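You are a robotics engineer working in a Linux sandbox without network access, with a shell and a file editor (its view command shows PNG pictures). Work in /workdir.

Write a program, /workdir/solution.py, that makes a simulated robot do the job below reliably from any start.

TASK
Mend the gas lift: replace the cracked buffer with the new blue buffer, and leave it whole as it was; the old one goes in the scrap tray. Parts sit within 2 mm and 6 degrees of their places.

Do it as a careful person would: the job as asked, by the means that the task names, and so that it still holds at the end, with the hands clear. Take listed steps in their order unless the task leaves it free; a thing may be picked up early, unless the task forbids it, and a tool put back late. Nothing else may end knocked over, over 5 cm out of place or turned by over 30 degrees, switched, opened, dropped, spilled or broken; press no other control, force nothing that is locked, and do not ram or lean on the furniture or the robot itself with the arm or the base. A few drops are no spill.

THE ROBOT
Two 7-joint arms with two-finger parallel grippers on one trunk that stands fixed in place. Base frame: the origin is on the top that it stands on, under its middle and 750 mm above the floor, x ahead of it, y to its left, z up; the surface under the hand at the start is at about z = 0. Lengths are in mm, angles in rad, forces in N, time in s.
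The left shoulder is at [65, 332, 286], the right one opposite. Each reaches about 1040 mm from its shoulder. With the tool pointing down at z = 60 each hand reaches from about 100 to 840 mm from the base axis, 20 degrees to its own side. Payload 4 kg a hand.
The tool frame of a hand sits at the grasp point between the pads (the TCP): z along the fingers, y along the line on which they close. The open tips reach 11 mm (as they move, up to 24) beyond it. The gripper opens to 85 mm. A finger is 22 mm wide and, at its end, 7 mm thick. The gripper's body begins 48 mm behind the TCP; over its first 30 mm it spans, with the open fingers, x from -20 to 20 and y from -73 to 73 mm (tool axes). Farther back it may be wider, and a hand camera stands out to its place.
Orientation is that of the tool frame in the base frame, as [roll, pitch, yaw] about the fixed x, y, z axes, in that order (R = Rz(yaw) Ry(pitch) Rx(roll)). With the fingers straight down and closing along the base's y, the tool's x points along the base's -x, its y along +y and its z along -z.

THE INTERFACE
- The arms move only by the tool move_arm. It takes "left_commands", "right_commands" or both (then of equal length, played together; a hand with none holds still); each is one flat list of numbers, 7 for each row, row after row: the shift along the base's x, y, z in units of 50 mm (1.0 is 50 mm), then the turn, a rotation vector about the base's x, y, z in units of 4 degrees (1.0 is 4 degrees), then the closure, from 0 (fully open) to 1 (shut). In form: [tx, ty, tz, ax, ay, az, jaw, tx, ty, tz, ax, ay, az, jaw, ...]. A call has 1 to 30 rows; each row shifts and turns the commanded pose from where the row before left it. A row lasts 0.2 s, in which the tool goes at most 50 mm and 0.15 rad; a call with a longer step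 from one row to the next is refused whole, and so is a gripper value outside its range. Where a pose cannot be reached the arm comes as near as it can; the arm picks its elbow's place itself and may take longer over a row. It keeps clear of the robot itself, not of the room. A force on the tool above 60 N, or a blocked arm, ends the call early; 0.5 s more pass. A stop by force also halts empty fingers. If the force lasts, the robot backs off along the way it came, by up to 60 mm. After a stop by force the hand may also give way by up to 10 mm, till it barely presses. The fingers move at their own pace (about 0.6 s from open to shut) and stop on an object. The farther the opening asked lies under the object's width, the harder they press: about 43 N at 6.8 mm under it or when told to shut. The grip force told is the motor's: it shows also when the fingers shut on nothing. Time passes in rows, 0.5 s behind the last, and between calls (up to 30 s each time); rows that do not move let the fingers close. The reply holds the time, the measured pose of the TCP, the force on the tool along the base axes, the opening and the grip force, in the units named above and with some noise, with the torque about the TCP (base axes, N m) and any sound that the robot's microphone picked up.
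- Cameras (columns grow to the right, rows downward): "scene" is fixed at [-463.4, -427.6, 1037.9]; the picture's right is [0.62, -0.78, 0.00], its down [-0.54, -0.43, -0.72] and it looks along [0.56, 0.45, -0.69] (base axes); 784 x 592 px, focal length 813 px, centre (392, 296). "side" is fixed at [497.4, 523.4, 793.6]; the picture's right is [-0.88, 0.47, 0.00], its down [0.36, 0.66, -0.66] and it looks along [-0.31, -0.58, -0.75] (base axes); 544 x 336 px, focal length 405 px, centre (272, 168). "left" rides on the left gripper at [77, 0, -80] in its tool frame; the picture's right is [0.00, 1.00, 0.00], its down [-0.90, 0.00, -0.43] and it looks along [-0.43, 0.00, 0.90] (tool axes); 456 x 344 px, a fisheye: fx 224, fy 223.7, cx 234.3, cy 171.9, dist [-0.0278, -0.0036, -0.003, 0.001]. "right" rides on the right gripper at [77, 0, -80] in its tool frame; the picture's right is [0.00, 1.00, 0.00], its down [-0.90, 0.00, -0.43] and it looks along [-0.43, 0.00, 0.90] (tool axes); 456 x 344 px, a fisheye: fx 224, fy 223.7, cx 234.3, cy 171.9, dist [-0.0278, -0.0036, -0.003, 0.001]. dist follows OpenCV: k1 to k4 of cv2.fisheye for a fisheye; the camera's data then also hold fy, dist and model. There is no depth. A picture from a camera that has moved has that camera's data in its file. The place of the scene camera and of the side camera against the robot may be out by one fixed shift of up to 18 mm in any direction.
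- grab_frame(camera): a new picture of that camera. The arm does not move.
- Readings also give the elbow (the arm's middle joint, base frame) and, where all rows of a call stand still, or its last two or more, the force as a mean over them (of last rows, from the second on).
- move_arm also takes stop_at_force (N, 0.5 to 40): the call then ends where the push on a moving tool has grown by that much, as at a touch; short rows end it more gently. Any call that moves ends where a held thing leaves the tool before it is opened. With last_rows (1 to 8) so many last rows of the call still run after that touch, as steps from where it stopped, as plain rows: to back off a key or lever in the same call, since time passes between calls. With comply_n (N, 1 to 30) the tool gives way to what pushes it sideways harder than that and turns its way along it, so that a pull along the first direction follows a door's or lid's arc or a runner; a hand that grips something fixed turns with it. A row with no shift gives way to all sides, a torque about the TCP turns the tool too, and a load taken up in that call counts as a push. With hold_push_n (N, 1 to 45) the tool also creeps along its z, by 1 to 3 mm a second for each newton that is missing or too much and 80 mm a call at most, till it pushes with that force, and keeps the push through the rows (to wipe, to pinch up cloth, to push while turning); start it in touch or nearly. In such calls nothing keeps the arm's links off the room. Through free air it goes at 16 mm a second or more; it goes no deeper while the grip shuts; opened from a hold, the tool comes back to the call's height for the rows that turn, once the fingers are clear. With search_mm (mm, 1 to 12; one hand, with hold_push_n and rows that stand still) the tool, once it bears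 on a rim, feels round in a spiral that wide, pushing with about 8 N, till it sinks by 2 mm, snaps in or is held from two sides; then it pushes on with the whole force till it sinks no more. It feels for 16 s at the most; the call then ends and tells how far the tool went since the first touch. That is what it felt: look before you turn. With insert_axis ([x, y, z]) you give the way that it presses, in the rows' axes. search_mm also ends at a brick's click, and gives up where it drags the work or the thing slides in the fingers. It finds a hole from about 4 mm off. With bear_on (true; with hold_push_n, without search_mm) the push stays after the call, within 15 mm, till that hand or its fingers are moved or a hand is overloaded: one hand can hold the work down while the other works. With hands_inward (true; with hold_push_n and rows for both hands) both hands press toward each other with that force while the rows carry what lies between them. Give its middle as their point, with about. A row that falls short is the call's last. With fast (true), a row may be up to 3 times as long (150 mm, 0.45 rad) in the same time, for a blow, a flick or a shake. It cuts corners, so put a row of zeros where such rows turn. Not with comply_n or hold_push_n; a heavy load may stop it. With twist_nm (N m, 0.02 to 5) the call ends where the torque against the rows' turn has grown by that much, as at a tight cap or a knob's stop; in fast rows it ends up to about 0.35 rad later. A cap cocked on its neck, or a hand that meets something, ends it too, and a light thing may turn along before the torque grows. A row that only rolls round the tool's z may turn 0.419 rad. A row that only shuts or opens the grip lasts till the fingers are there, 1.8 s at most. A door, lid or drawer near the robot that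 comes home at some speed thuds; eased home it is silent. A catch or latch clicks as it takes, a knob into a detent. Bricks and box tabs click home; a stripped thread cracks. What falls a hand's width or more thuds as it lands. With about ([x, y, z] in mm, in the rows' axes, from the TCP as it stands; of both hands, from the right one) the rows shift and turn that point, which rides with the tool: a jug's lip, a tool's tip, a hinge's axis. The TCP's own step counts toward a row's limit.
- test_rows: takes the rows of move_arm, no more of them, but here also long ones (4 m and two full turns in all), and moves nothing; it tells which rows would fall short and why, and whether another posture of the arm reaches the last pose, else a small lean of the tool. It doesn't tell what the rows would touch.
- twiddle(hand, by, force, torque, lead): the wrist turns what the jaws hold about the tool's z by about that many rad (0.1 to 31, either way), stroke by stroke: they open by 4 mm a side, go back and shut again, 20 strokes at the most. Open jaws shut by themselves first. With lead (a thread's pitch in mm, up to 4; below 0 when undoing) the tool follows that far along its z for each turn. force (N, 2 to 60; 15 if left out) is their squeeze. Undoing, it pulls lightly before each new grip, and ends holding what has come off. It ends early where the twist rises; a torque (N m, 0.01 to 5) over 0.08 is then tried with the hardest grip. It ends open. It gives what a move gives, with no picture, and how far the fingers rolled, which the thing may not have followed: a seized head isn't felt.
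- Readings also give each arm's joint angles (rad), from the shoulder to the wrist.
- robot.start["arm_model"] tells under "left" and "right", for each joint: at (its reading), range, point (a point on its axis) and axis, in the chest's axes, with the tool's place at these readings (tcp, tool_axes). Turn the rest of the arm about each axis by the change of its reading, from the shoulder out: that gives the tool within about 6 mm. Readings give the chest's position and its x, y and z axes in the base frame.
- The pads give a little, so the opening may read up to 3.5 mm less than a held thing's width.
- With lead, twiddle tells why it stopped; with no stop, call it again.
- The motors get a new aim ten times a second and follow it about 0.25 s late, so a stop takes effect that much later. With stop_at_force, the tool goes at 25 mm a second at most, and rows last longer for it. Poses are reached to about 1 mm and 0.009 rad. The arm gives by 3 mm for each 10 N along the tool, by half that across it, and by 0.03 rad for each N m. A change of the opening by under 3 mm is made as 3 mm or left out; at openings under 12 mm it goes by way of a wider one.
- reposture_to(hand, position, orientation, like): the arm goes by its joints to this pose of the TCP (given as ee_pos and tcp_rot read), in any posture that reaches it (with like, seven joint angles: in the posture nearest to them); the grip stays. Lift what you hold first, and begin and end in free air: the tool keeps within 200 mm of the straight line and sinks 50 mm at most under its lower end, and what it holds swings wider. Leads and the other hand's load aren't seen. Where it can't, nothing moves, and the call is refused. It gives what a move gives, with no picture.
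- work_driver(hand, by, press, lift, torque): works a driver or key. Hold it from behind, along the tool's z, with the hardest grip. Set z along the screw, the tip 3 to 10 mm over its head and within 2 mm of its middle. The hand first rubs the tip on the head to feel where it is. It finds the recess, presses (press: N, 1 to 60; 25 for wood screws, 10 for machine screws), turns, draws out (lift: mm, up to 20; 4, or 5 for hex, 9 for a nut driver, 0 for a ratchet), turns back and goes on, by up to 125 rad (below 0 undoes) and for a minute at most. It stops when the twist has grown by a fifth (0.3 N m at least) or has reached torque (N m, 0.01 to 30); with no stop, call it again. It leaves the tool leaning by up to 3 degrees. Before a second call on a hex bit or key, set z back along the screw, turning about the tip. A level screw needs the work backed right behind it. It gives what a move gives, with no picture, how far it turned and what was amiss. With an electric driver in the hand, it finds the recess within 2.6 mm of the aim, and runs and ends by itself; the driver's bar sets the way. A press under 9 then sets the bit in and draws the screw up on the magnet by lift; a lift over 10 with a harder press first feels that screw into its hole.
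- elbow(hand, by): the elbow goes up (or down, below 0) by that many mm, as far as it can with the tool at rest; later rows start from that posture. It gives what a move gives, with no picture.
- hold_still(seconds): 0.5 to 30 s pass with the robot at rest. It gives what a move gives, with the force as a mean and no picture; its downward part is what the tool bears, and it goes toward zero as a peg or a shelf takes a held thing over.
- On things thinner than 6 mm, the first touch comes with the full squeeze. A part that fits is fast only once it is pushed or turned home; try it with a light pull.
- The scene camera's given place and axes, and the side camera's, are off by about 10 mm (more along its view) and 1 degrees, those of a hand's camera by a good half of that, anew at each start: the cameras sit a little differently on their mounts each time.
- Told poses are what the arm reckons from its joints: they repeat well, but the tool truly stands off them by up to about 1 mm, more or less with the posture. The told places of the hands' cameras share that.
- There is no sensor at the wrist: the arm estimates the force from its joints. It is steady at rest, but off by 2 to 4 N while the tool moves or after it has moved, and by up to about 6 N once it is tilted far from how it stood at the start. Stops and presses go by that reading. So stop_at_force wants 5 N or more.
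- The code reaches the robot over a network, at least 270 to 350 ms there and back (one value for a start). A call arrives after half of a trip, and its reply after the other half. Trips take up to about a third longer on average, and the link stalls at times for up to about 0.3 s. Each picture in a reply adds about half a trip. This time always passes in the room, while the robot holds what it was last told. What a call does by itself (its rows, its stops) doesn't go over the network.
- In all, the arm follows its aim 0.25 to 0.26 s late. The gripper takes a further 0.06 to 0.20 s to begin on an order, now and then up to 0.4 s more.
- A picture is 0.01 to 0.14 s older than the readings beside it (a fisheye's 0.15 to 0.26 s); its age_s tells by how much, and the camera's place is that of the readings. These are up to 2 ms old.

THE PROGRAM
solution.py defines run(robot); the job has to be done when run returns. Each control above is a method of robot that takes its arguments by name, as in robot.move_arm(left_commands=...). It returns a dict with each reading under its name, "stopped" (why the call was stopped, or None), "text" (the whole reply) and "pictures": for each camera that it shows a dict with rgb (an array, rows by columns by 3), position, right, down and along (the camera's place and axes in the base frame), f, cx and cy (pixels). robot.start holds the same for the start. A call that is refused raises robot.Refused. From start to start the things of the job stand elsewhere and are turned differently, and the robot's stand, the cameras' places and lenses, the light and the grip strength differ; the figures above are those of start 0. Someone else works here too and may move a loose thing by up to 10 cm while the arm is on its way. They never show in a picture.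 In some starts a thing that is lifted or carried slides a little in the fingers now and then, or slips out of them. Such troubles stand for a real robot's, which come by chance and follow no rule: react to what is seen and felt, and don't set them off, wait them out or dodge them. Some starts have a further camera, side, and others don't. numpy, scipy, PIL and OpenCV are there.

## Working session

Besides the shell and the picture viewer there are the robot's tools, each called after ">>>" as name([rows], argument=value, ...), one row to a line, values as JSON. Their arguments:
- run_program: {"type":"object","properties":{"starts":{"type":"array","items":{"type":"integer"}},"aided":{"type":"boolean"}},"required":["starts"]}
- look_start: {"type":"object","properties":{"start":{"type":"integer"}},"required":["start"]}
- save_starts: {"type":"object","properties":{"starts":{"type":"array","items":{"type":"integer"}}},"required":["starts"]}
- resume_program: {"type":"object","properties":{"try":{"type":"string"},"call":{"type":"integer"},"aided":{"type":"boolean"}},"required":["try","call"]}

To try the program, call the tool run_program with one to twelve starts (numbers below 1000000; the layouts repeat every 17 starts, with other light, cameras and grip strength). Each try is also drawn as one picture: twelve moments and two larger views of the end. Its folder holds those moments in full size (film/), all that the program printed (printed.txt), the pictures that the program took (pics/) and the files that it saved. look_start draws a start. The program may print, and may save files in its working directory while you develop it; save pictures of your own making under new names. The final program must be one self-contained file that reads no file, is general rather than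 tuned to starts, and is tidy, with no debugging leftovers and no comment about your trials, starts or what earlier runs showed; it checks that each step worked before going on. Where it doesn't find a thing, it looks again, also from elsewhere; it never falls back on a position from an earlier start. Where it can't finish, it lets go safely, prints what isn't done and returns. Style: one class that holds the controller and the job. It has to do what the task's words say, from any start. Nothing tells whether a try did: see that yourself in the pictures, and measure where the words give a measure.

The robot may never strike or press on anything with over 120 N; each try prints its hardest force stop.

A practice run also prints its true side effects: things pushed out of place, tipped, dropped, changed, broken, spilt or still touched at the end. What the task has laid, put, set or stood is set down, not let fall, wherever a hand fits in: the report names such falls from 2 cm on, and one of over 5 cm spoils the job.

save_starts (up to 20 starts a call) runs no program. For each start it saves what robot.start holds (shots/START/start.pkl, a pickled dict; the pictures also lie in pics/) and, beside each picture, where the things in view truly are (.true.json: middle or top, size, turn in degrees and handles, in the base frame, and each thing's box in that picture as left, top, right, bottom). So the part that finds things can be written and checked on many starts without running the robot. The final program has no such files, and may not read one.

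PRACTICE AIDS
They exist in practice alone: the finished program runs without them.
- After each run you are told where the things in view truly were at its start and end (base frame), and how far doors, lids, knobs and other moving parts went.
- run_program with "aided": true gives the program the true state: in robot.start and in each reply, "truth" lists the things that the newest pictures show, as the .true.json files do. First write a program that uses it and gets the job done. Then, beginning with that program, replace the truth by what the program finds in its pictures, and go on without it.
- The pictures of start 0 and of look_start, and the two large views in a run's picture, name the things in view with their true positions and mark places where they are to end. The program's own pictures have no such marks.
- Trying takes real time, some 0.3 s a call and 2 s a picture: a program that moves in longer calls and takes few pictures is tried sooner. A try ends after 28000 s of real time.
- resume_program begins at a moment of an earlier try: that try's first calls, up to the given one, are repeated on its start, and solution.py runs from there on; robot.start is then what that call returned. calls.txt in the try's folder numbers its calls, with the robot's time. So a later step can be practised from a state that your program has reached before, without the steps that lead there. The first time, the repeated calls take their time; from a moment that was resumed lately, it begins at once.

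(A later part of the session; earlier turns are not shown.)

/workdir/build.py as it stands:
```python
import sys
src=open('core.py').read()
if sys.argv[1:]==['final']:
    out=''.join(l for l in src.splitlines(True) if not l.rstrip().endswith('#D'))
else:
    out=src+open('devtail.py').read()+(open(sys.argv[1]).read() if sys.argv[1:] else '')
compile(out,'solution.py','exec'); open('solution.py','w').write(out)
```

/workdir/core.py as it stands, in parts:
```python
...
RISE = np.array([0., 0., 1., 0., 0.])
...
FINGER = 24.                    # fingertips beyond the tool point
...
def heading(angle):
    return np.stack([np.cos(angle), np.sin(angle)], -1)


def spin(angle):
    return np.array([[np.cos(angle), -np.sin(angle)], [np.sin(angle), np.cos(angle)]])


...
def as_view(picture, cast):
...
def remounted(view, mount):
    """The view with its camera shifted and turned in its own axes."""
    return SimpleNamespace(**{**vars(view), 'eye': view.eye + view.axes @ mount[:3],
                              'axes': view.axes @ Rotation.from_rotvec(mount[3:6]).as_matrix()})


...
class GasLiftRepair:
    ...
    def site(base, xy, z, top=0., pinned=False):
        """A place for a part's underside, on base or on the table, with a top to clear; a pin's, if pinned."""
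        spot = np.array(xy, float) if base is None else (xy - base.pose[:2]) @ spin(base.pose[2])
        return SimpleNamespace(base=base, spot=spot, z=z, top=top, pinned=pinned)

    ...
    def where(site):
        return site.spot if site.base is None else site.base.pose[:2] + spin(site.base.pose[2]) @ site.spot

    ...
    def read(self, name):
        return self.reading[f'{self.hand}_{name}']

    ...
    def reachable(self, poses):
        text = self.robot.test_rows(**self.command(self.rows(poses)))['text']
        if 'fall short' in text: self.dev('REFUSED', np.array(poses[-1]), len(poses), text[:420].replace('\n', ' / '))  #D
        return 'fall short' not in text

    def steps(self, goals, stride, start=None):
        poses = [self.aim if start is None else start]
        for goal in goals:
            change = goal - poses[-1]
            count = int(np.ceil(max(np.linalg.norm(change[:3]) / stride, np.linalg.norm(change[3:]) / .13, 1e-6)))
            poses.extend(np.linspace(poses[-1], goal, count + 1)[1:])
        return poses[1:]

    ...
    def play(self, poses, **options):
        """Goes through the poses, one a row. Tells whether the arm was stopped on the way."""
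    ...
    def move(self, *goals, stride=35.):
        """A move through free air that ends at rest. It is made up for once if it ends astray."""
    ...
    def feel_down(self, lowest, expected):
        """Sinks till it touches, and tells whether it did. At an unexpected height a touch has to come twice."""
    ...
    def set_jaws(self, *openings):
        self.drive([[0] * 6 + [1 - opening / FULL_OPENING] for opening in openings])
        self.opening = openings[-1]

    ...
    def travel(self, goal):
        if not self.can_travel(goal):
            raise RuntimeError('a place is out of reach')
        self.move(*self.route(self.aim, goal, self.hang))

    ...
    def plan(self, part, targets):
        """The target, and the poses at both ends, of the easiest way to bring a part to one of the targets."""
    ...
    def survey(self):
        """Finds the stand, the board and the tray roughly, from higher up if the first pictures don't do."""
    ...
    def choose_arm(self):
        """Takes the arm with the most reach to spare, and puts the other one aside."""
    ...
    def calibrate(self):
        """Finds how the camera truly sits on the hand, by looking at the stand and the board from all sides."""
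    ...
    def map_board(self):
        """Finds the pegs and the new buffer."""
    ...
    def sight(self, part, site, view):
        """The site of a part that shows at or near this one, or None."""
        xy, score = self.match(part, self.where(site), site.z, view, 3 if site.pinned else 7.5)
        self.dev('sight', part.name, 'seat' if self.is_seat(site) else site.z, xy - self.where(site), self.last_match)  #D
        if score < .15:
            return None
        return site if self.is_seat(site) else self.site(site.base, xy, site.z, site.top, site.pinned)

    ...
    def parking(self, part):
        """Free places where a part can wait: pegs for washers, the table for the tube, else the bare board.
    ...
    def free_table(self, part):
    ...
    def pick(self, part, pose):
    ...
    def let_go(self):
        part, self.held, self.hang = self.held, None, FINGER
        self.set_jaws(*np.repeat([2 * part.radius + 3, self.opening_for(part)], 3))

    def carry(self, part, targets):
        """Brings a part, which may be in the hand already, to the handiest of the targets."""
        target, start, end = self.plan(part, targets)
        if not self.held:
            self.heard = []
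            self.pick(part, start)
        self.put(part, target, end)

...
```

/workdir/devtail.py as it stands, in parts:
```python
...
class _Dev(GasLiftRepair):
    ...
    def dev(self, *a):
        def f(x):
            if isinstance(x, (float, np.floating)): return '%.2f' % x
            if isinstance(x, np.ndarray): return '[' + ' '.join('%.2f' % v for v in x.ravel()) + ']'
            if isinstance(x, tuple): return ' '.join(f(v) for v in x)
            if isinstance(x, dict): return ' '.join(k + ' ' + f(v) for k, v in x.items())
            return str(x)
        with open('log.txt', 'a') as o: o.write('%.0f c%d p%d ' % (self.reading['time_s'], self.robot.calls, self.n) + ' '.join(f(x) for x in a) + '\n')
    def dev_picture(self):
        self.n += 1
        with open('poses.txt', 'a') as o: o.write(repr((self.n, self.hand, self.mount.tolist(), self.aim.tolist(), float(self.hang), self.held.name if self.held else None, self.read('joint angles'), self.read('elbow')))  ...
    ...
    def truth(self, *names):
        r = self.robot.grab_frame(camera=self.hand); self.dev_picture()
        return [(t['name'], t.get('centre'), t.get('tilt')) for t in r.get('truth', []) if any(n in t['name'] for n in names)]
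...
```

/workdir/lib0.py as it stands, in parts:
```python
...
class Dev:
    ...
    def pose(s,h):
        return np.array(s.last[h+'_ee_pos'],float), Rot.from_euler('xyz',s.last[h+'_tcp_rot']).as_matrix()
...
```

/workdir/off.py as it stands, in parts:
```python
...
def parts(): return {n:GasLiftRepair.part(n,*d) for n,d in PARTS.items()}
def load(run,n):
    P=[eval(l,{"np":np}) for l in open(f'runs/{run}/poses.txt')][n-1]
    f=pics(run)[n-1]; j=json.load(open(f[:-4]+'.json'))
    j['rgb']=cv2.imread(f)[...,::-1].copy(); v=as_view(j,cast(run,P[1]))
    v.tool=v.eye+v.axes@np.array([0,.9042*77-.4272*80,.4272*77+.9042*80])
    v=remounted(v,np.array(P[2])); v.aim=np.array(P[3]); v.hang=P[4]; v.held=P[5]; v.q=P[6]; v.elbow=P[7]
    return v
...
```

>>> run_program(starts=[0,1,2,3,4,5,7,8,9,10,12,15], aided=true)

```text
start 0: the program ran to its end; ended at 382 s after 230 calls; force stops 0; side effects: gl old buffer was dropped, not set down; picture: runs/033_start0/film.png
truly, at the start (base frame, mm): gas lift stand middle [309.0, 57.0, 105.0], turned -92.0 degrees; blue buffer middle [189.0, -187.0, 18.0], turned 158.0 degrees; outer tube middle [309.0, 57.0, 130.0], turned -92.0 degrees; thrust washer middle [309.0, 57.0, 197.0], turned -92.0 degrees; retaining cap middle [309.0, 57.0, 206.0], turned -92.0 degrees; scrap top [188.0, 229.0, 4.0], turned -104.0 degrees; gas lift leaflet middle [530.0, -26.0, 133.0], turned -100.0 degrees; peg board middle [253.0, -142.0, 13.0], turned -89.0 degrees
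truly, at the end (base frame, mm): gas lift stand middle [309.0, 57.0, 105.0], turned -92.0 degrees; blue buffer middle [172.0, -123.0, 20.0], turned -98.0 degrees; thrust washer middle [311.0, -7.0, 15.0], turned -110.0 degrees; ball bearing middle [326.0, -129.0, 12.0], turned -90.0 degrees; outer tube middle [335.0, 168.0, 67.0], turned -88.0 degrees; thrust washer middle [326.0, -30.0, 1.0], turned 113.0 degrees; retaining cap middle [314.0, -64.0, 16.0], turned -107.0 degrees; cracked buffer middle [349.0, 369.0, 9.0], turned 34.0 degrees; scrap top [188.0, 229.0, 4.0], turned -104.0 degrees; scrap tray middle [188.0, 229.0, 15.0], turned -104.0 degrees; orange work t-shirt middle [133.0, 642.0, 44.0], its own corners (two of the hem, then the upper outer ends) [[141.0, 548.0, 3.0], [115.0, 652.0, 2.0], [261.0, 561.0, 12.0], [73.0, 573.0, 1.0]], the middle of its top edge [165.0, 752.0, 5.0], 12% lying open; gas lift leaflet middle [530.0, -26.0, 133.0], turned -100.0 degrees

start 1: the program ran to its end; ended at 284 s after 184 calls; force stops 0; side effects: none; picture: runs/033_start1/film.png
truly, at the start (base frame, mm): gas lift stand middle [327.0, -82.0, 105.0], turned -76.0 degrees; blue buffer middle [294.0, -322.0, 18.0], turned -61.0 degrees; outer tube middle [327.0, -82.0, 130.0], turned -76.0 degrees; thrust washer middle [327.0, -82.0, 197.0], turned -76.0 degrees; retaining cap middle [327.0, -82.0, 206.0], turned -76.0 degrees; scrap top [229.0, 87.0, 4.0], turned -78.0 degrees
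truly, at the end (base frame, mm): gas lift stand middle [327.0, -82.0, 105.0], turned -76.0 degrees; blue buffer middle [331.0, -141.0, 25.0], turned -137.0 degrees; outer tube middle [327.0, -84.0, 149.0], turned -75.0 degrees; thrust washer middle [333.0, -265.0, 10.0], turned -79.0 degrees; retaining cap middle [307.0, -171.0, 7.0], turned 134.0 degrees; scrap top [229.0, 87.0, 4.0], turned -78.0 degrees; peg board middle [271.0, -286.0, 13.0], turned -91.0 degrees; scrap tray middle [229.0, 87.0, 15.0], turned -78.0 degrees; gas lift leaflet middle [583.0, -39.0, 133.0], turned -79.0 degrees

start 2: the program ran to its end; ended at 353 s after 225 calls; force stops 0; side effects: gl bearing on the floor; gl old buffer was dropped, not set down; picture: runs/033_start2/film.png
truly, at the start (base frame, mm): gas lift stand middle [225.0, 288.0, 105.0], turned -137.0 degrees; blue buffer middle [69.0, 78.0, 18.0], turned -121.0 degrees; outer tube middle [225.0, 288.0, 130.0], turned -137.0 degrees; thrust washer middle [225.0, 288.0, 197.0], turned -137.0 degrees; retaining cap middle [225.0, 288.0, 206.0], turned -137.0 degrees; scrap top [378.0, 390.0, 4.0], turned -108.0 degrees; gas lift leaflet middle [443.0, 19.0, 133.0], turned -144.0 degrees; scrap tray middle [378.0, 390.0, 15.0], turned -108.0 degrees
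truly, at the end (base frame, mm): gas lift stand middle [225.0, 288.0, 105.0], turned -137.0 degrees; blue buffer middle [98.0, 100.0, 20.0], turned -14.0 degrees; thrust washer middle [192.0, 81.0, 10.0], turned -165.0 degrees; thrust washer middle [585.0, 363.0, 1.0], turned -156.0 degrees; outer tube middle [558.0, 356.0, 67.0], turned -144.0 degrees; thrust washer middle [549.0, 420.0, 1.0], turned -127.0 degrees; retaining cap middle [538.0, 438.0, 8.0], turned -108.0 degrees; cracked buffer middle [375.0, 386.0, 13.0], turned -150.0 degrees; scrap top [378.0, 390.0, 4.0], turned -108.0 degrees; scrap tray middle [378.0, 390.0, 15.0], turned -108.0 degrees; gas lift leaflet middle [443.0, 19.0, 133.0], turned -144.0 degrees

start 3: the program ran to its end; ended at 383 s after 232 calls; force stops 0; side effects: gl old buffer was dropped, not set down; picture: runs/033_start3/film.png
truly, at the start (base frame, mm): gas lift stand middle [244.0, -93.0, 105.0], turned -74.0 degrees; blue buffer middle [225.0, -359.0, 18.0], turned 62.0 degrees; outer tube middle [244.0, -93.0, 130.0], turned -74.0 degrees; thrust washer middle [244.0, -93.0, 197.0], turned -74.0 degrees; retaining cap middle [244.0, -93.0, 206.0], turned -74.0 degrees; scrap top [256.0, 92.0, 4.0], turned -94.0 degrees; scrap tray middle [256.0, 92.0, 15.0], turned -94.0 degrees
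truly, at the end (base frame, mm): gas lift stand middle [244.0, -93.0, 105.0], turned -74.0 degrees; blue buffer middle [237.0, -225.0, 24.0], turned 42.0 degrees; thrust washer middle [291.0, -291.0, 19.0], turned -82.0 degrees; ball bearing middle [238.0, -223.0, 12.0], turned -80.0 degrees; outer tube middle [404.0, 12.0, 67.0], turned -81.0 degrees; thrust washer middle [287.0, -330.0, 10.0], turned 141.0 degrees; retaining cap middle [245.0, -132.0, 21.0], turned -101.0 degrees; cracked buffer middle [206.0, 27.0, 11.0], turned 103.0 degrees; scrap top [256.0, 92.0, 4.0], turned -94.0 degrees; peg board middle [295.0, -290.0, 13.0], turned -90.0 degrees; gas lift leaflet middle [588.0, -176.0, 133.0], turned -97.0 degrees; scrap tray middle [256.0, 92.0, 15.0], turned -94.0 degrees

start 4: the program ran to its end; ended at 397 s after 232 calls; force stops 0; side effects: gl old buffer was dropped, not set down; picture: runs/033_start4/film.png
truly, at the start (base frame, mm): gas lift stand middle [389.0, -167.0, 105.0], turned -33.0 degrees; blue buffer middle [472.0, -416.0, 18.0], turned -71.0 degrees; outer tube middle [389.0, -167.0, 130.0], turned -33.0 degrees; thrust washer middle [389.0, -167.0, 197.0], turned -33.0 degrees; retaining cap middle [389.0, -167.0, 206.0], turned -33.0 degrees; scrap top [203.0, -123.0, 4.0], turned -38.0 degrees; gas lift leaflet middle [525.0, 16.0, 133.0], turned -43.0 degrees; peg board middle [484.0, -350.0, 13.0], turned -45.0 degrees
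truly, at the end (base frame, mm): gas lift stand middle [389.0, -167.0, 105.0], turned -33.0 degrees; blue buffer middle [421.0, -269.0, 15.0], turned -95.0 degrees; thrust washer middle [483.0, -312.0, 12.0], turned 166.0 degrees; ball bearing middle [330.0, -332.0, 3.0], turned -38.0 degrees; outer tube middle [291.0, -458.0, 67.0], turned -11.0 degrees; thrust washer middle [474.0, -312.0, 10.0], turned -27.0 degrees; retaining cap middle [407.0, -349.0, 16.0], turned -45.0 degrees; cracked buffer middle [297.0, -144.0, 9.0], turned -32.0 degrees; scrap top [203.0, -123.0, 4.0], turned -38.0 degrees; scrap tray middle [203.0, -123.0, 15.0], turned -38.0 degrees; gas lift leaflet middle [525.0, 16.0, 133.0], turned -43.0 degrees; peg board middle [484.0, -350.0, 13.0], turned -45.0 degrees

start 5: the program ran to its end; ended at 402 s after 223 calls; force stops 0; side effects: gl old buffer was dropped, not set down; picture: runs/033_start5/film.png
truly, at the start (base frame, mm): gas lift stand middle [179.0, 119.0, 105.0], turned -111.0 degrees; blue buffer middle [231.0, -175.0, 18.0], turned 152.0 degrees; outer tube middle [179.0, 119.0, 130.0], turned -111.0 degrees; thrust washer middle [179.0, 119.0, 197.0], turned -111.0 degrees; retaining cap middle [179.0, 119.0, 206.0], turned -111.0 degrees; scrap top [276.0, 282.0, 4.0], turned -90.0 degrees; gas lift leaflet middle [563.0, 48.0, 133.0], turned -96.0 degrees
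truly, at the end (base frame, mm): gas lift stand middle [179.0, 119.0, 105.0], turned -111.0 degrees; blue buffer middle [233.0, -173.0, 18.0], turned 161.0 degrees; thrust washer middle [287.0, -8.0, 10.0], turned -118.0 degrees; ball bearing middle [380.0, -151.0, 12.0], turned -132.0 degrees; outer tube middle [293.0, 108.0, 66.0], turned -123.0 degrees; thrust washer middle [330.0, -61.0, 10.0], turned -139.0 degrees; retaining cap middle [258.0, -179.0, 16.0], turned 175.0 degrees; cracked buffer middle [283.0, 283.0, 13.0], turned -127.0 degrees; scrap top [276.0, 281.0, 4.0], turned -90.0 degrees; gas lift leaflet middle [563.0, 48.0, 133.0], turned -96.0 degrees; peg board middle [295.0, -90.0, 13.0], turned -90.0 degrees

start 7: the program ran to its end; ended at 340 s after 213 calls; force stops 0; side effects: gl tube on the floor; picture: runs/033_start7/film.png
truly, at the start (base frame, mm): gas lift stand middle [294.0, -257.0, 105.0], turned -61.0 degrees; blue buffer middle [441.0, -388.0, 18.0], turned -149.0 degrees; outer tube middle [294.0, -257.0, 130.0], turned -61.0 degrees; thrust washer middle [294.0, -257.0, 197.0], turned -61.0 degrees; retaining cap middle [294.0, -257.0, 206.0], turned -61.0 degrees; scrap top [208.0, -98.0, 4.0], turned -66.0 degrees; gas lift leaflet middle [552.0, -42.0, 133.0], turned -54.0 degrees; scrap tray middle [208.0, -98.0, 15.0], turned -66.0 degrees
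truly, at the end (base frame, mm): gas lift stand middle [294.0, -257.0, 105.0], turned -61.0 degrees; blue buffer middle [442.0, -387.0, 18.0], turned -149.0 degrees; thrust washer middle [294.0, -256.0, 181.0], turned -62.0 degrees; ball bearing middle [473.0, -464.0, 12.0], turned -57.0 degrees; thrust washer middle [315.0, -352.0, 1.0], turned -149.0 degrees; outer tube middle [-180.0, -571.0, -725.0], turned -96.0 degrees; thrust washer middle [367.0, -296.0, 15.0], turned -65.0 degrees; retaining cap middle [381.0, -356.0, 16.0], turned -57.0 degrees; cracked buffer middle [294.0, -257.0, 171.0], turned -60.0 degrees; scrap top [208.0, -98.0, 4.0], turned -66.0 degrees; peg board middle [475.0, -364.0, 13.0], turned -44.0 degrees; scrap tray middle [208.0, -98.0, 15.0], turned -66.0 degrees; gas lift leaflet middle [552.0, -42.0, 133.0], turned -54.0 degrees

start 8: the program ran to its end; ended at 348 s after 204 calls; force stops 0; side effects: none; picture: runs/033_start8/film.png
truly, at the start (base frame, mm): gas lift stand middle [348.0, 111.0, 105.0], turned -110.0 degrees; blue buffer middle [284.0, -134.0, 18.0], turned -118.0 degrees; outer tube middle [348.0, 111.0, 130.0], turned -110.0 degrees; thrust washer middle [348.0, 111.0, 197.0], turned -110.0 degrees; retaining cap middle [348.0, 111.0, 206.0], turned -110.0 degrees; scrap top [208.0, 286.0, 4.0], turned -95.0 degrees
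truly, at the end (base frame, mm): gas lift stand middle [348.0, 111.0, 105.0], turned -110.0 degrees; blue buffer middle [284.0, -134.0, 18.0], turned -118.0 degrees; thrust washer middle [348.0, 111.0, 181.0], turned -112.0 degrees; ball bearing middle [221.0, -147.0, 12.0], turned -127.0 degrees; thrust washer middle [185.0, 134.0, 1.0], turned -129.0 degrees; outer tube middle [266.0, 120.0, 42.0], turned -104.0 degrees; thrust washer middle [245.0, -107.0, 10.0], turned -92.0 degrees; retaining cap middle [266.0, -59.0, 16.0], turned -130.0 degrees; cracked buffer middle [348.0, 111.0, 171.0], turned -110.0 degrees; scrap top [208.0, 286.0, 4.0], turned -95.0 degrees; peg board middle [299.0, -91.0, 13.0], turned -90.0 degrees; scrap tray middle [208.0, 286.0, 15.0], turned -95.0 degrees; gas lift leaflet middle [609.0, 190.0, 133.0], turned -91.0 degrees

start 9: the program ran to its end; ended at 292 s after 170 calls; force stops 0; side effects: none; picture: runs/033_start9/film.png
truly, at the start (base frame, mm): gas lift stand middle [290.0, -85.0, 105.0], turned -109.0 degrees; blue buffer middle [275.0, -348.0, 18.0], turned 137.0 degrees; outer tube middle [290.0, -85.0, 130.0], turned -109.0 degrees; thrust washer middle [290.0, -85.0, 197.0], turned -109.0 degrees; retaining cap middle [290.0, -85.0, 206.0], turned -109.0 degrees; scrap top [271.0, 88.0, 4.0], turned -90.0 degrees; gas lift leaflet middle [582.0, -21.0, 133.0], turned -88.0 degrees; scrap tray middle [271.0, 88.0, 15.0], turned -90.0 degrees
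truly, at the end (base frame, mm):

start 10: the program ran to its end; ended at 398 s after 231 calls; force stops 0; side effects: gl old buffer was dropped, not set down; picture: runs/033_start10/film.png
truly, at the start (base frame, mm): gas lift stand middle [227.0, -86.0, 105.0], turned -67.0 degrees; blue buffer middle [249.0, -347.0, 18.0], turned 36.0 degrees; outer tube middle [227.0, -86.0, 130.0], turned -67.0 degrees; thrust washer middle [227.0, -86.0, 197.0], turned -67.0 degrees; retaining cap middle [227.0, -86.0, 206.0], turned -67.0 degrees; scrap top [246.0, 90.0, 4.0], turned -79.0 degrees; gas lift leaflet middle [568.0, -21.0, 133.0], turned -102.0 degrees; scrap tray middle [246.0, 90.0, 15.0], turned -79.0 degrees
truly, at the end (base frame, mm): gas lift stand middle [227.0, -86.0, 105.0], turned -67.0 degrees; blue buffer middle [249.0, -350.0, 18.0], turned 47.0 degrees; thrust washer middle [270.0, -282.0, 10.0], turned 14.0 degrees; ball bearing middle [232.0, -151.0, 17.0], turned -93.0 degrees; outer tube middle [258.0, 31.0, 24.0], turned 83.0 degrees; thrust washer middle [275.0, -187.0, 6.0], turned 83.0 degrees; retaining cap middle [241.0, -231.0, 16.0], turned -82.0 degrees; cracked buffer middle [230.0, -49.0, 23.0], turned -80.0 degrees; scrap top [254.0, 119.0, 4.0], turned -92.0 degrees; scrap tray middle [254.0, 119.0, 15.0], turned -92.0 degrees; gas lift leaflet middle [568.0, -21.0, 133.0], turned -102.0 degrees; peg board middle [295.0, -290.0, 13.0], turned -90.0 degrees

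start 12: the program ran to its end; ended at 392 s after 238 calls; force stops 0; side effects: gl old buffer was dropped, not set down; picture: runs/033_start12/film.png
truly, at the start (base frame, mm): gas lift stand middle [297.0, -301.0, 105.0], turned -40.0 degrees; blue buffer middle [493.0, -527.0, 18.0], turned 5.0 degrees; outer tube middle [297.0, -301.0, 130.0], turned -40.0 degrees; thrust washer middle [297.0, -301.0, 197.0], turned -40.0 degrees; retaining cap middle [297.0, -301.0, 206.0], turned -40.0 degrees; scrap top [160.0, -211.0, 4.0], turned -47.0 degrees; gas lift leaflet middle [649.0, -149.0, 133.0], turned -43.0 degrees
truly, at the end (base frame, mm): gas lift stand middle [297.0, -301.0, 105.0], turned -40.0 degrees; blue buffer middle [423.0, -444.0, 18.0], turned 11.0 degrees; thrust washer middle [363.0, -366.0, 1.0], turned -33.0 degrees; ball bearing middle [385.0, -457.0, 12.0], turned -50.0 degrees; thrust washer middle [325.0, -447.0, 1.0], turned 1.0 degrees; outer tube middle [242.0, -437.0, 25.0], turned -115.0 degrees; thrust washer middle [408.0, -409.0, 19.0], turned -34.0 degrees; retaining cap middle [351.0, -394.0, 7.0], turned -58.0 degrees; cracked buffer middle [260.0, -273.0, 23.0], turned 4.0 degrees; scrap top [160.0, -211.0, 4.0], turned -47.0 degrees; scrap tray middle [160.0, -211.0, 15.0], turned -47.0 degrees; peg board middle [460.0, -438.0, 13.0], turned -33.0 degrees; gas lift leaflet middle [649.0, -149.0, 133.0], turned -43.0 degrees

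start 15: the program ran to its end; ended at 405 s after 230 calls; force stops 0; side effects: gl old buffer was dropped, not set down; picture: runs/033_start15/film.png
truly, at the start (base frame, mm): gas lift stand middle [342.0, 82.0, 105.0], turned -89.0 degrees; blue buffer middle [308.0, -148.0, 18.0], turned 26.0 degrees; outer tube middle [342.0, 82.0, 130.0], turned -89.0 degrees; thrust washer middle [342.0, 82.0, 197.0], turned -89.0 degrees; retaining cap middle [342.0, 82.0, 206.0], turned -89.0 degrees; scrap top [221.0, 242.0, 4.0], turned -75.0 degrees; gas lift leaflet middle [537.0, 138.0, 133.0], turned -93.0 degrees
truly, at the end (base frame, mm): gas lift stand middle [342.0, 82.0, 105.0], turned -89.0 degrees; blue buffer middle [336.0, 31.0, 25.0], turned 34.0 degrees; thrust washer middle [336.0, 33.0, 15.0], turned -103.0 degrees; ball bearing middle [382.0, -60.0, 12.0], turned 99.0 degrees; outer tube middle [210.0, 95.0, 31.0], turned -95.0 degrees; thrust washer middle [321.0, -23.0, 1.0], turned -88.0 degrees; retaining cap middle [370.0, -261.0, 7.0], turned -24.0 degrees; cracked buffer middle [206.0, 242.0, 15.0], turned -43.0 degrees; scrap top [221.0, 242.0, 4.0], turned -75.0 degrees; scrap tray middle [221.0, 242.0, 15.0], turned -75.0 degrees; gas lift leaflet middle [537.0, 138.0, 133.0], turned -93.0 degrees; orange work t-shirt middle [183.0, 642.0, 44.0], its own corners (two of the hem, then the upper outer ends) [[191.0, 548.0, 3.0], [165.0, 652.0, 2.0], [311.0, 561.0, 12.0], [123.0, 573.0, 1.0]], the middle of its top edge [215.0, 752.0, 5.0], 12% lying open
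```

```bash
cd /workdir; python3 - <<'E'
import json,pickle,numpy as np,re
from core import *
for s in (0,1,2,3,4,5,7,8,9,10,12,15):
    run=f'runs/033_start{s}'; T=json.load(open(run+'/truth.json')); L=open(run+'/log.txt').read()
    c,S=pickle.load(open(run+'/states.pkl','rb'))
    print(s,'state',c,S['hand'],[m[:40] for m in re.findall('MISHAP (.*)',L)], 'NONEAR',len(re.findall('NONEAR',L)))
    def rel(th,xy): return (abs((xy-th.pose[:2])@spin(th.pose[2]))-th.half).max()
    for t in T:
        xy=np.array(t['centre'][:2]); print('    %-14s'%t['name'],t['centre'],'tilt',t['tilt'],'plate %.0f board %.0f rod %.0f'%(rel(S['stand'],xy),rel(S['board'],xy),np.linalg.norm(xy-S['stand'].pose[:2])))
E
```

```text
0 state 230 right ['the upper washer is not where it was'] NONEAR 0
    blue buffer    [172.0, -123.0, 20.0] tilt 90 plate 110 board -25 rod 222
    thrust washer  [311.0, -7.0, 15.0] tilt 0 plate -11 board 43 rod 59
    ball bearing   [326.0, -129.0, 12.0] tilt 0 plate 110 board -23 rod 182
    outer tube     [335.0, 168.0, 67.0] tilt 3 plate 47 board 218 rod 119
    thrust washer  [326.0, -30.0, 1.0] tilt 180 plate 11 board 20 rod 84
    retaining cap  [314.0, -64.0, 16.0] tilt 0 plate 46 board -14 rod 116
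    cracked buffer [349.0, 369.0, 9.0] tilt 180 plate 248 board 419 rod 320
    thrust washer  [335.0, 187.0, 1.0] tilt 180 plate 66 board 237 rod 138
1 state 184 left ['the upper washer is not where it was', 'the bearing is not where it was', 'the lower washer is not where it was', 'the cracked buffer is not where it was'] NONEAR 0
    blue buffer    [331.0, -141.0, 25.0] tilt 90 plate -12 board 53 rod 59
    thrust washer  [327.0, -82.0, 189.0] tilt 0 plate -70 board 111 rod 0
    outer tube     [327.0, -84.0, 149.0] tilt 2 plate -68 board 109 rod 2
    thrust washer  [333.0, -265.0, 10.0] tilt 0 plate 109 board -38 rod 183
    retaining cap  [307.0, -171.0, 7.0] tilt 180 plate 12 board 22 rod 91
2 state 225 left ['the top washer is not where it was', 'the upper washer is not where it was', 'the bearing slipped out of the fingers'] NONEAR 0
    blue buffer    [98.0, 100.0, 20.0] tilt 90 plate 145 board -53 rod 221
    thrust washer  [192.0, 81.0, 10.0] tilt 0 plate 90 board -56 rod 205
    outer tube     [558.0, 356.0, 67.0] tilt 3 plate 224 board 397 rod 345
    thrust washer  [549.0, 420.0, 1.0] tilt 0 plate 262 board 436 rod 356
    retaining cap  [538.0, 438.0, 8.0] tilt 7 plate 266 board 441 rod 353
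    cracked buffer [375.0, 386.0, 13.0] tilt 0 plate 112 board 289 rod 185
    thrust washer  [585.0, 363.0, 1.0] tilt 0 plate 249 board 421 rod 373
3 state 232 left ['the upper washer is not where it was'] NONEAR 0
    blue buffer    [237.0, -225.0, 24.0] tilt 0 plate 56 board -30 rod 133
    thrust washer  [291.0, -291.0, 19.0] tilt 0 plate 134 board -93 rod 205
    outer tube     [404.0, 12.0, 67.0] tilt 3 plate 113 board 207 rod 191
    thrust washer  [287.0, -330.0, 10.0] tilt 0 plate 171 board -54 rod 242
    retaining cap  [245.0, -132.0, 21.0] tilt 0 plate -31 board 63 rod 40
    cracked buffer [206.0, 27.0, 11.0] tilt 90 plate 55 board 221 rod 125
    ball bearing   [238.0, -223.0, 12.0] tilt 0 plate 54 board -28 rod 131
    thrust washer  [424.0, 31.0, 1.0] tilt 180 plate 138 board 227 rod 218
4 state 232 right ['the upper washer is not where it was'] NONEAR 0
    blue buffer    [421.0, -269.0, 15.0] tilt 31 plate 11 board 7 rod 107
    thrust washer  [483.0, -312.0, 12.0] tilt 180 plate 87 board -67 rod 173
    ball bearing   [330.0, -332.0, 3.0] tilt 0 plate 102 board 27 rod 176
    outer tube     [291.0, -458.0, 67.0] tilt 3 plate 229 board 113 rod 308
    thrust washer  [474.0, -312.0, 10.0] tilt 0 plate 79 board -61 rod 168
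    retaining cap  [407.0, -349.0, 16.0] tilt 0 plate 74 board -39 rod 183
    cracked buffer [297.0, -144.0, 9.0] tilt 0 plate 20 board 183 rod 96
5 state 223 right ['the upper washer is not where it was'] NONEAR 0
    blue buffer    [233.0, -173.0, 18.0] tilt 0 plate 185 board -14 rod 299
    thrust washer  [287.0, -8.0, 10.0] tilt 0 plate 78 board -11 rod 169
    outer tube     [293.0, 108.0, 66.0] tilt 0 plate 42 board 105 rod 116
    thrust washer  [330.0, -61.0, 10.0] tilt 0 plate 137 board -64 rod 237
    retaining cap  [258.0, -179.0, 16.0] tilt 0 plate 182 board -8 rod 311
    cracked buffer [283.0, 283.0, 13.0] tilt 0 plate 119 board 280 rod 193
    ball bearing   [380.0, -151.0, 12.0] tilt 0 plate 216 board -14 rod 339
7 state 213 right ['the upper washer is not where it was', 'the cracked buffer is not where it was'] NONEAR 0
    blue buffer    [442.0, -387.0, 18.0] tilt 0 plate 117 board -60 rod 198
    thrust washer  [294.0, -256.0, 181.0] tilt 0 plate -69 board 110 rod 1
    ball bearing   [473.0, -464.0, 12.0] tilt 0 plate 200 board -25 rod 275
    thrust washer  [315.0, -352.0, 1.0] tilt 180 plate 25 board 28 rod 99
    outer tube     [-180.0, -571.0, -725.0] tilt 90 plate 497 board 506 rod 568
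    thrust washer  [367.0, -296.0, 15.0] tilt 0 plate 1 board 30 rod 84
    retaining cap  [381.0, -356.0, 16.0] tilt 0 plate 60 board -22 rod 133
    cracked buffer [294.0, -257.0, 171.0] tilt 0 plate -69 board 109 rod 1
8 state 204 right ['the upper washer is not where it was', 'the cracked buffer is not where it was', 'something is in the way of the new buffe'] NONEAR 0
    blue buffer    [284.0, -134.0, 18.0] tilt 0 plate 184 board -51 rod 255
    thrust washer  [348.0, 111.0, 181.0] tilt 0 plate -68 board 107 rod 2
    ball bearing   [221.0, -147.0, 12.0] tilt 0 plate 218 board -22 rod 289
    thrust washer  [185.0, 134.0, 1.0] tilt 180 plate 92 board 130 rod 165
    outer tube     [266.0, 120.0, 42.0] tilt 74 plate 11 board 116 rod 83
    thrust washer  [245.0, -107.0, 10.0] tilt 0 plate 172 board -46 rod 243
    retaining cap  [266.0, -59.0, 16.0] tilt 0 plate 120 board -63 rod 191
    cracked buffer [348.0, 111.0, 171.0] tilt 0 plate -68 board 107 rod 2
9 state 170 left ['the upper washer is not where it was', 'the lower washer is not where it was', 'the cracked buffer was not gripped'] NONEAR 0
10 state 231 left ['the upper washer is not where it was'] NONEAR 0
    blue buffer    [249.0, -350.0, 18.0] tilt 0 plate 182 board -36 rod 264
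    thrust washer  [270.0, -282.0, 10.0] tilt 180 plate 127 board -77 rod 200
    ball bearing   [232.0, -151.0, 17.0] tilt 0 plate -9 board 46 rod 64
    outer tube     [258.0, 31.0, 24.0] tilt 90 plate 27 board 228 rod 122
    thrust washer  [275.0, -187.0, 6.0] tilt 155 plate 41 board 10 rod 111
    retaining cap  [241.0, -231.0, 16.0] tilt 0 plate 69 board -34 rod 145
    cracked buffer [230.0, -49.0, 23.0] tilt 0 plate -36 board 148 rod 38
12 state 238 right ['the upper washer is not where it was'] NONEAR 0
    blue buffer    [423.0, -444.0, 18.0] tilt 0 plate 118 board -65 rod 190
    thrust washer  [363.0, -366.0, 1.0] tilt 0 plate 22 board 27 rod 92
    ball bearing   [385.0, -457.0, 12.0] tilt 0 plate 98 board -41 rod 179
    thrust washer  [325.0, -447.0, 1.0] tilt 0 plate 46 board 15 rod 148
    outer tube     [242.0, -437.0, 25.0] tilt 90 plate 69 board 90 rod 146
    thrust washer  [408.0, -409.0, 19.0] tilt 0 plate 84 board -34 rod 155
    retaining cap  [351.0, -394.0, 7.0] tilt 0 plate 31 board 22 rod 107
    cracked buffer [260.0, -273.0, 23.0] tilt 0 plate -23 board 164 rod 47
15 state 230 right ['the upper washer is not where it was'] NONEAR 0
    blue buffer    [336.0, 31.0, 25.0] tilt 0 plate -24 board 80 rod 47
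    thrust washer  [336.0, 33.0, 15.0] tilt 0 plate -26 board 82 rod 45
    ball bearing   [382.0, -60.0, 12.0] tilt 180 plate 67 board -11 rod 142
    outer tube     [210.0, 95.0, 31.0] tilt 97 plate 65 board 143 rod 136
    thrust washer  [321.0, -23.0, 1.0] tilt 0 plate 30 board 26 rod 103
    retaining cap  [370.0, -261.0, 7.0] tilt 0 plate 268 board 23 rod 339
    cracked buffer [206.0, 242.0, 15.0] tilt 90 plate 96 board 290 rod 216
```

```bash
cd /workdir && cat > p8.py <<'E'
import json
def run(robot):
    j=_Dev(robot); j.survey(); j.choose_arm(); j.calibrate(); j.map_board()
    rng=np.random.default_rng(int(abs(j.stand.pose[0])*1000))
    w=j.parts[1]
    j.carry(j.cap,j.parking(j.cap))
    home=j.free_table(w)[0]; xy0=j.where(home)
    target,start,end=j.plan(w,[j.site(None,xy0,13.)]); j.pick(w,start)
    j.travel(np.r_[xy0,60,end[3],0]); j.feel_down(20,[24]); j.let_go(); j.move(np.r_[xy0,60,end[3],0])
    yaw=end[3]; xy=xy0
    for trial in range(17):
        lean=rng.choice([0,.07,.15,.25,.4,.6]); inside=rng.choice([0,2,4,7]); dz=rng.choice([-2,0,1.,1.6]); close=rng.choice([24.3,23.3,22.3,20])
        sign=1
        j.opening=37.
        def pose_at(xy,l):
            return np.r_[xy+(FINGER*np.sin(l)-(11*np.cos(l)-inside)*np.sign(l))*heading(yaw),FINGER*np.cos(l)-.4+11*abs(np.sin(l)),yaw,l]
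        up=pose_at(xy,lean)+30*RISE
        if not j.reachable([up,pose_at(xy,lean)]): lean=min(lean,.25); up=pose_at(xy,lean)+30*RISE
        try:
            j.move(up)
            r=j.robot.grab_frame(camera=j.hand); j.dev_picture()
            view=remounted(as_view(r['pictures'][j.hand],j.casts[j.hand]),j.mount)
            T=[t for t in r['truth'] if 'washer' in t['name'] and t['centre'][2]<10]
            if not T: j.dev('LOST'); break
            s=j.sight(w,j.site(None,np.array(T[0]['centre'][:2]),0.),view)
            if s is None: j.dev('UNSEEN',T[0]); xy=np.array(T[0]['centre'][:2]); continue
            xy=j.where(s); pose=pose_at(xy,lean)
            j.play(j.steps([pose+12*RISE],10))
            touched=j.feel_down(pose[2]-4,[pose[2]]); zt=j.aim[2]-pose[2]
            if dz: j.play([j.aim+dz*RISE]*2)
            j.set_jaws(*np.repeat([close+7,close+3.5,close],[2,2,4]))
            w0,f0,F=j.read('width'),j.read('finger_force'),j.read('force')[2]
            a=j.aim.copy(); stage=0; ws=[]
            top=a+22*RISE; top[:2]+=np.clip(xy0-xy,-15,15)
            for way in (j.steps([a+8*RISE],2)+[a+8*RISE]*2, j.steps([top,top+[40,0,0,0,0],top+[-40,0,0,0,.0],top,top+[0,40,0,.3,0],top+[0,-40,0,-.3,0],top],35)+[top]*3, [top]*15):
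                stopped=j.play(way); ws+=[j.read('width'),j.read('finger_force')]
                if stopped or j.read('width')<close+.45 and j.read('finger_force')<1.5: break
                stage+=1
            r=j.robot.grab_frame(camera=j.hand); j.dev_picture()
            T=[t for t in r['truth'] if 'washer' in t['name'] and t['centre'][2]<100]
            j.dev('TRIAL',json.dumps(dict(lean=float(lean),inside=int(inside),dz=float(dz),close=float(close),zt=round(float(zt),2),touched=touched,w0=w0,f0=f0,F=F,stage=stage,ws=ws,z=T[0]['centre'][2]-(j.aim[2]-a[2]) if T else None,up=bool(T and T[0]['centre'][2]>5),tilt=T[0]['tilt'] if T else None)))
            if T: xy=np.array(T[0]['centre'][:2])
            if T and T[0]['centre'][2]>5: j.move(np.r_[j.aim[:2],a[2]+3,j.aim[3:]],stride=10)
            j.set_jaws(*[37.]*3)
        except (RuntimeError,robot.Refused) as e:
            j.dev('MISHAP',e); j.set_jaws(*[37.]*3); j.move(j.aim+20*RISE)
E
python3 build.py p8.py; grep -h "grip upper washer" runs/026*/log.txt | cut -c1-100 | head -0
```

```text
(no output)
```

>>> run_program(starts=[0,1,3,4,5,8,9,10,12,15], aided=true)

```text
start 0: the program ran to its end; ended at 448 s after 253 calls; force stops 0; side effects: none; picture: runs/034_start0/film.png
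truly, at the start (base frame, mm): gas lift stand middle [309.0, 57.0, 105.0], turned -92.0 degrees; blue buffer middle [189.0, -187.0, 18.0], turned 158.0 degrees; outer tube middle [309.0, 57.0, 130.0], turned -92.0 degrees; thrust washer middle [309.0, 57.0, 197.0], turned -92.0 degrees; retaining cap middle [309.0, 57.0, 206.0], turned -92.0 degrees; scrap top [188.0, 229.0, 4.0], turned -104.0 degrees; gas lift leaflet middle [530.0, -26.0, 133.0], turned -100.0 degrees; peg board middle [253.0, -142.0, 13.0], turned -89.0 degrees
truly, at the end (base frame, mm): gas lift stand middle [309.0, 57.0, 105.0], turned -92.0 degrees; blue buffer middle [189.0, -187.0, 18.0], turned 158.0 degrees; outer tube middle [309.0, 57.0, 130.0], turned -92.0 degrees; thrust washer middle [320.0, 232.0, 1.0], turned -85.0 degrees; retaining cap middle [315.0, -211.0, 16.0], turned -93.0 degrees; scrap top [188.0, 229.0, 4.0], turned -104.0 degrees; scrap tray middle [188.0, 229.0, 15.0], turned -104.0 degrees; gas lift leaflet middle [530.0, -26.0, 133.0], turned -100.0 degrees; peg board middle [253.0, -142.0, 13.0], turned -89.0 degrees; orange work t-shirt middle [133.0, 642.0, 44.0], its own corners (two of the hem, then the upper outer ends) [[141.0, 548.0, 3.0], [115.0, 652.0, 2.0], [261.0, 561.0, 12.0], [73.0, 573.0, 1.0]], the middle of its top edge [165.0, 752.0, 5.0], 12% lying open

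start 1: the program ran to its end; ended at 451 s after 257 calls; force stops 0; side effects: none; picture: runs/034_start1/film.png
truly, at the start (base frame, mm): gas lift stand middle [327.0, -82.0, 105.0], turned -76.0 degrees; blue buffer middle [294.0, -322.0, 18.0], turned -61.0 degrees; outer tube middle [327.0, -82.0, 130.0], turned -76.0 degrees; thrust washer middle [327.0, -82.0, 197.0], turned -76.0 degrees; retaining cap middle [327.0, -82.0, 206.0], turned -76.0 degrees; scrap top [229.0, 87.0, 4.0], turned -78.0 degrees
truly, at the end (base frame, mm): gas lift stand middle [326.0, -82.0, 105.0], turned -77.0 degrees; blue buffer middle [294.0, -322.0, 18.0], turned -61.0 degrees; outer tube middle [327.0, -81.0, 130.0], turned -78.0 degrees; thrust washer middle [165.0, -107.0, 1.0], turned -76.0 degrees; retaining cap middle [302.0, -256.0, 16.0], turned -76.0 degrees; scrap top [229.0, 87.0, 4.0], turned -78.0 degrees; scrap tray middle [229.0, 87.0, 15.0], turned -78.0 degrees; peg board middle [271.0, -286.0, 13.0], turned -91.0 degrees; gas lift leaflet middle [583.0, -39.0, 133.0], turned -79.0 degrees

start 3: the program ran to its end; ended at 445 s after 257 calls; force stops 0; side effects: none; picture: runs/034_start3/film.png
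truly, at the start (base frame, mm): gas lift stand middle [244.0, -93.0, 105.0], turned -74.0 degrees; blue buffer middle [225.0, -359.0, 18.0], turned 62.0 degrees; outer tube middle [244.0, -93.0, 130.0], turned -74.0 degrees; thrust washer middle [244.0, -93.0, 197.0], turned -74.0 degrees; retaining cap middle [244.0, -93.0, 206.0], turned -74.0 degrees; scrap top [256.0, 92.0, 4.0], turned -94.0 degrees; scrap tray middle [256.0, 92.0, 15.0], turned -94.0 degrees
truly, at the end (base frame, mm): gas lift stand middle [244.0, -93.0, 105.0], turned -74.0 degrees; blue buffer middle [225.0, -359.0, 18.0], turned 62.0 degrees; outer tube middle [244.0, -93.0, 130.0], turned -74.0 degrees; thrust washer middle [403.0, 4.0, 1.0], turned -75.0 degrees; retaining cap middle [241.0, -227.0, 16.0], turned -74.0 degrees; scrap top [256.0, 92.0, 4.0], turned -94.0 degrees; scrap tray middle [256.0, 92.0, 15.0], turned -94.0 degrees; gas lift leaflet middle [588.0, -176.0, 133.0], turned -97.0 degrees; peg board middle [295.0, -290.0, 13.0], turned -90.0 degrees

start 4: the program ran to its end; ended at 445 s after 246 calls; force stops 0; side effects: none; picture: runs/034_start4/film.png
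truly, at the start (base frame, mm): gas lift stand middle [389.0, -167.0, 105.0], turned -33.0 degrees; blue buffer middle [472.0, -416.0, 18.0], turned -71.0 degrees; outer tube middle [389.0, -167.0, 130.0], turned -33.0 degrees; thrust washer middle [389.0, -167.0, 197.0], turned -33.0 degrees; retaining cap middle [389.0, -167.0, 206.0], turned -33.0 degrees; scrap top [203.0, -123.0, 4.0], turned -38.0 degrees; gas lift leaflet middle [525.0, 16.0, 133.0], turned -43.0 degrees; peg board middle [484.0, -350.0, 13.0], turned -45.0 degrees
truly, at the end (base frame, mm): gas lift stand middle [389.0, -167.0, 105.0], turned -33.0 degrees; blue buffer middle [472.0, -416.0, 18.0], turned -71.0 degrees; outer tube middle [389.0, -167.0, 130.0], turned -33.0 degrees; thrust washer middle [311.0, -447.0, 1.0], turned -37.0 degrees; retaining cap middle [571.0, -335.0, 16.0], turned -34.0 degrees; scrap top [203.0, -123.0, 4.0], turned -38.0 degrees; peg board middle [484.0, -350.0, 13.0], turned -45.0 degrees; scrap tray middle [203.0, -123.0, 15.0], turned -38.0 degrees

start 5: the program ran to its end; ended at 477 s after 254 calls; force stops 0; side effects: none; picture: runs/034_start5/film.png
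truly, at the start (base frame, mm): gas lift stand middle [179.0, 119.0, 105.0], turned -111.0 degrees; blue buffer middle [231.0, -175.0, 18.0], turned 152.0 degrees; outer tube middle [179.0, 119.0, 130.0], turned -111.0 degrees; thrust washer middle [179.0, 119.0, 197.0], turned -111.0 degrees; retaining cap middle [179.0, 119.0, 206.0], turned -111.0 degrees; scrap top [276.0, 282.0, 4.0], turned -90.0 degrees; gas lift leaflet middle [563.0, 48.0, 133.0], turned -96.0 degrees
truly, at the end (base frame, mm): gas lift stand middle [179.0, 119.0, 105.0], turned -111.0 degrees; blue buffer middle [231.0, -175.0, 18.0], turned 152.0 degrees; outer tube middle [179.0, 119.0, 130.0], turned -111.0 degrees; thrust washer middle [359.0, 119.0, 1.0], turned -114.0 degrees; retaining cap middle [360.0, -141.0, 16.0], turned -113.0 degrees; scrap top [276.0, 282.0, 4.0], turned -90.0 degrees; scrap tray middle [276.0, 282.0, 15.0], turned -90.0 degrees; gas lift leaflet middle [563.0, 48.0, 133.0], turned -96.0 degrees; peg board middle [295.0, -90.0, 13.0], turned -90.0 degrees

start 8: the program ran to its end; ended at 453 s after 251 calls; force stops 1, the hardest at 60 N; side effects: none; picture: runs/034_start8/film.png
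truly, at the start (base frame, mm): gas lift stand middle [348.0, 111.0, 105.0], turned -110.0 degrees; blue buffer middle [284.0, -134.0, 18.0], turned -118.0 degrees; outer tube middle [348.0, 111.0, 130.0], turned -110.0 degrees; thrust washer middle [348.0, 111.0, 197.0], turned -110.0 degrees; retaining cap middle [348.0, 111.0, 206.0], turned -110.0 degrees; scrap top [208.0, 286.0, 4.0], turned -95.0 degrees
truly, at the end (base frame, mm): gas lift stand middle [348.0, 111.0, 105.0], turned -110.0 degrees; blue buffer middle [284.0, -134.0, 18.0], turned -118.0 degrees; outer tube middle [349.0, 111.0, 130.0], turned -168.0 degrees; thrust washer middle [183.0, 129.0, 1.0], turned -112.0 degrees; retaining cap middle [370.0, -143.0, 16.0], turned -110.0 degrees; scrap top [208.0, 286.0, 4.0], turned -95.0 degrees; scrap tray middle [208.0, 286.0, 15.0], turned -95.0 degrees; peg board middle [299.0, -91.0, 13.0], turned -90.0 degrees; gas lift leaflet middle [609.0, 190.0, 133.0], turned -91.0 degrees

start 9: the program ran to its end; ended at 465 s after 250 calls; force stops 0; side effects: none; picture: runs/034_start9/film.png
truly, at the start (base frame, mm): gas lift stand middle [290.0, -85.0, 105.0], turned -109.0 degrees; blue buffer middle [275.0, -348.0, 18.0], turned 137.0 degrees; outer tube middle [290.0, -85.0, 130.0], turned -109.0 degrees; thrust washer middle [290.0, -85.0, 197.0], turned -109.0 degrees; retaining cap middle [290.0, -85.0, 206.0], turned -109.0 degrees; scrap top [271.0, 88.0, 4.0], turned -90.0 degrees; gas lift leaflet middle [582.0, -21.0, 133.0], turned -88.0 degrees; scrap tray middle [271.0, 88.0, 15.0], turned -90.0 degrees
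truly, at the end (base frame, mm): gas lift stand middle [290.0, -85.0, 105.0], turned -109.0 degrees; blue buffer middle [275.0, -348.0, 18.0], turned 137.0 degrees; outer tube middle [291.0, -85.0, 130.0], turned -101.0 degrees; thrust washer middle [106.0, -155.0, 1.0], turned -130.0 degrees; retaining cap middle [242.0, -224.0, 16.0], turned -107.0 degrees; scrap top [271.0, 88.0, 4.0], turned -90.0 degrees; peg board middle [310.0, -293.0, 13.0], turned -91.0 degrees; scrap tray middle [271.0, 88.0, 15.0], turned -90.0 degrees

start 10: the program ran to its end; ended at 468 s after 248 calls; force stops 0; side effects: none; picture: runs/034_start10/film.png
truly, at the start (base frame, mm): gas lift stand middle [227.0, -86.0, 105.0], turned -67.0 degrees; blue buffer middle [249.0, -347.0, 18.0], turned 36.0 degrees; outer tube middle [227.0, -86.0, 130.0], turned -67.0 degrees; thrust washer middle [227.0, -86.0, 197.0], turned -67.0 degrees; retaining cap middle [227.0, -86.0, 206.0], turned -67.0 degrees; scrap top [246.0, 90.0, 4.0], turned -79.0 degrees; gas lift leaflet middle [568.0, -21.0, 133.0], turned -102.0 degrees; scrap tray middle [246.0, 90.0, 15.0], turned -79.0 degrees
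truly, at the end (base frame, mm): gas lift stand middle [227.0, -86.0, 105.0], turned -67.0 degrees; blue buffer middle [249.0, -347.0, 18.0], turned 36.0 degrees; outer tube middle [227.0, -86.0, 130.0], turned -67.0 degrees; thrust washer middle [344.0, -6.0, 1.0], turned -75.0 degrees; retaining cap middle [241.0, -225.0, 16.0], turned -68.0 degrees; scrap top [246.0, 90.0, 4.0], turned -79.0 degrees; scrap tray middle [246.0, 90.0, 15.0], turned -79.0 degrees; gas lift leaflet middle [568.0, -21.0, 133.0], turned -102.0 degrees; peg board middle [295.0, -290.0, 13.0], turned -90.0 degrees

start 12: the program ran to its end; ended at 378 s after 234 calls; force stops 0; side effects: none; picture: runs/034_start12/film.png
truly, at the start (base frame, mm): gas lift stand middle [297.0, -301.0, 105.0], turned -40.0 degrees; blue buffer middle [493.0, -527.0, 18.0], turned 5.0 degrees; outer tube middle [297.0, -301.0, 130.0], turned -40.0 degrees; thrust washer middle [297.0, -301.0, 197.0], turned -40.0 degrees; retaining cap middle [297.0, -301.0, 206.0], turned -40.0 degrees; scrap top [160.0, -211.0, 4.0], turned -47.0 degrees; gas lift leaflet middle [649.0, -149.0, 133.0], turned -43.0 degrees
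truly, at the end (base frame, mm): gas lift stand middle [297.0, -301.0, 105.0], turned -40.0 degrees; blue buffer middle [493.0, -527.0, 18.0], turned 5.0 degrees; outer tube middle [297.0, -301.0, 130.0], turned -40.0 degrees; thrust washer middle [383.0, -626.0, 1.0], turned -35.0 degrees; retaining cap middle [544.0, -422.0, 16.0], turned -40.0 degrees; scrap top [160.0, -211.0, 4.0], turned -47.0 degrees; peg board middle [460.0, -438.0, 13.0], turned -33.0 degrees; stool cover middle [709.0, -750.0, 22.0], its own corners [[610.0, -801.0, 1.0], [755.0, -813.0, 7.0], [739.0, -758.0, 60.0], [679.0, -590.0, 1.0]], 25% lying open

start 15: the program ran to its end; ended at 468 s after 253 calls; force stops 0; side effects: none; picture: runs/034_start15/film.png
truly, at the start (base frame, mm): gas lift stand middle [342.0, 82.0, 105.0], turned -89.0 degrees; blue buffer middle [308.0, -148.0, 18.0], turned 26.0 degrees; outer tube middle [342.0, 82.0, 130.0], turned -89.0 degrees; thrust washer middle [342.0, 82.0, 197.0], turned -89.0 degrees; retaining cap middle [342.0, 82.0, 206.0], turned -89.0 degrees; scrap top [221.0, 242.0, 4.0], turned -75.0 degrees; gas lift leaflet middle [537.0, 138.0, 133.0], turned -93.0 degrees
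truly, at the end (base frame, mm): gas lift stand middle [330.0, 106.0, 105.0], turned -108.0 degrees; blue buffer middle [308.0, -148.0, 18.0], turned 26.0 degrees; outer tube middle [330.0, 106.0, 130.0], turned 42.0 degrees; thrust washer middle [173.0, 109.0, 1.0], turned -76.0 degrees; retaining cap middle [365.0, -191.0, 16.0], turned -90.0 degrees; scrap top [221.0, 242.0, 4.0], turned -75.0 degrees; scrap tray middle [221.0, 242.0, 15.0], turned -75.0 degrees; peg board middle [295.0, -140.0, 13.0], turned -90.0 degrees; gas lift leaflet middle [537.0, 138.0, 133.0], turned -93.0 degrees; orange work t-shirt middle [183.0, 642.0, 44.0], its own corners (two of the hem, then the upper outer ends) [[191.0, 548.0, 3.0], [165.0, 652.0, 2.0], [311.0, 561.0, 12.0], [123.0, 573.0, 1.0]], the middle of its top edge [215.0, 752.0, 5.0], 12% lying open
```

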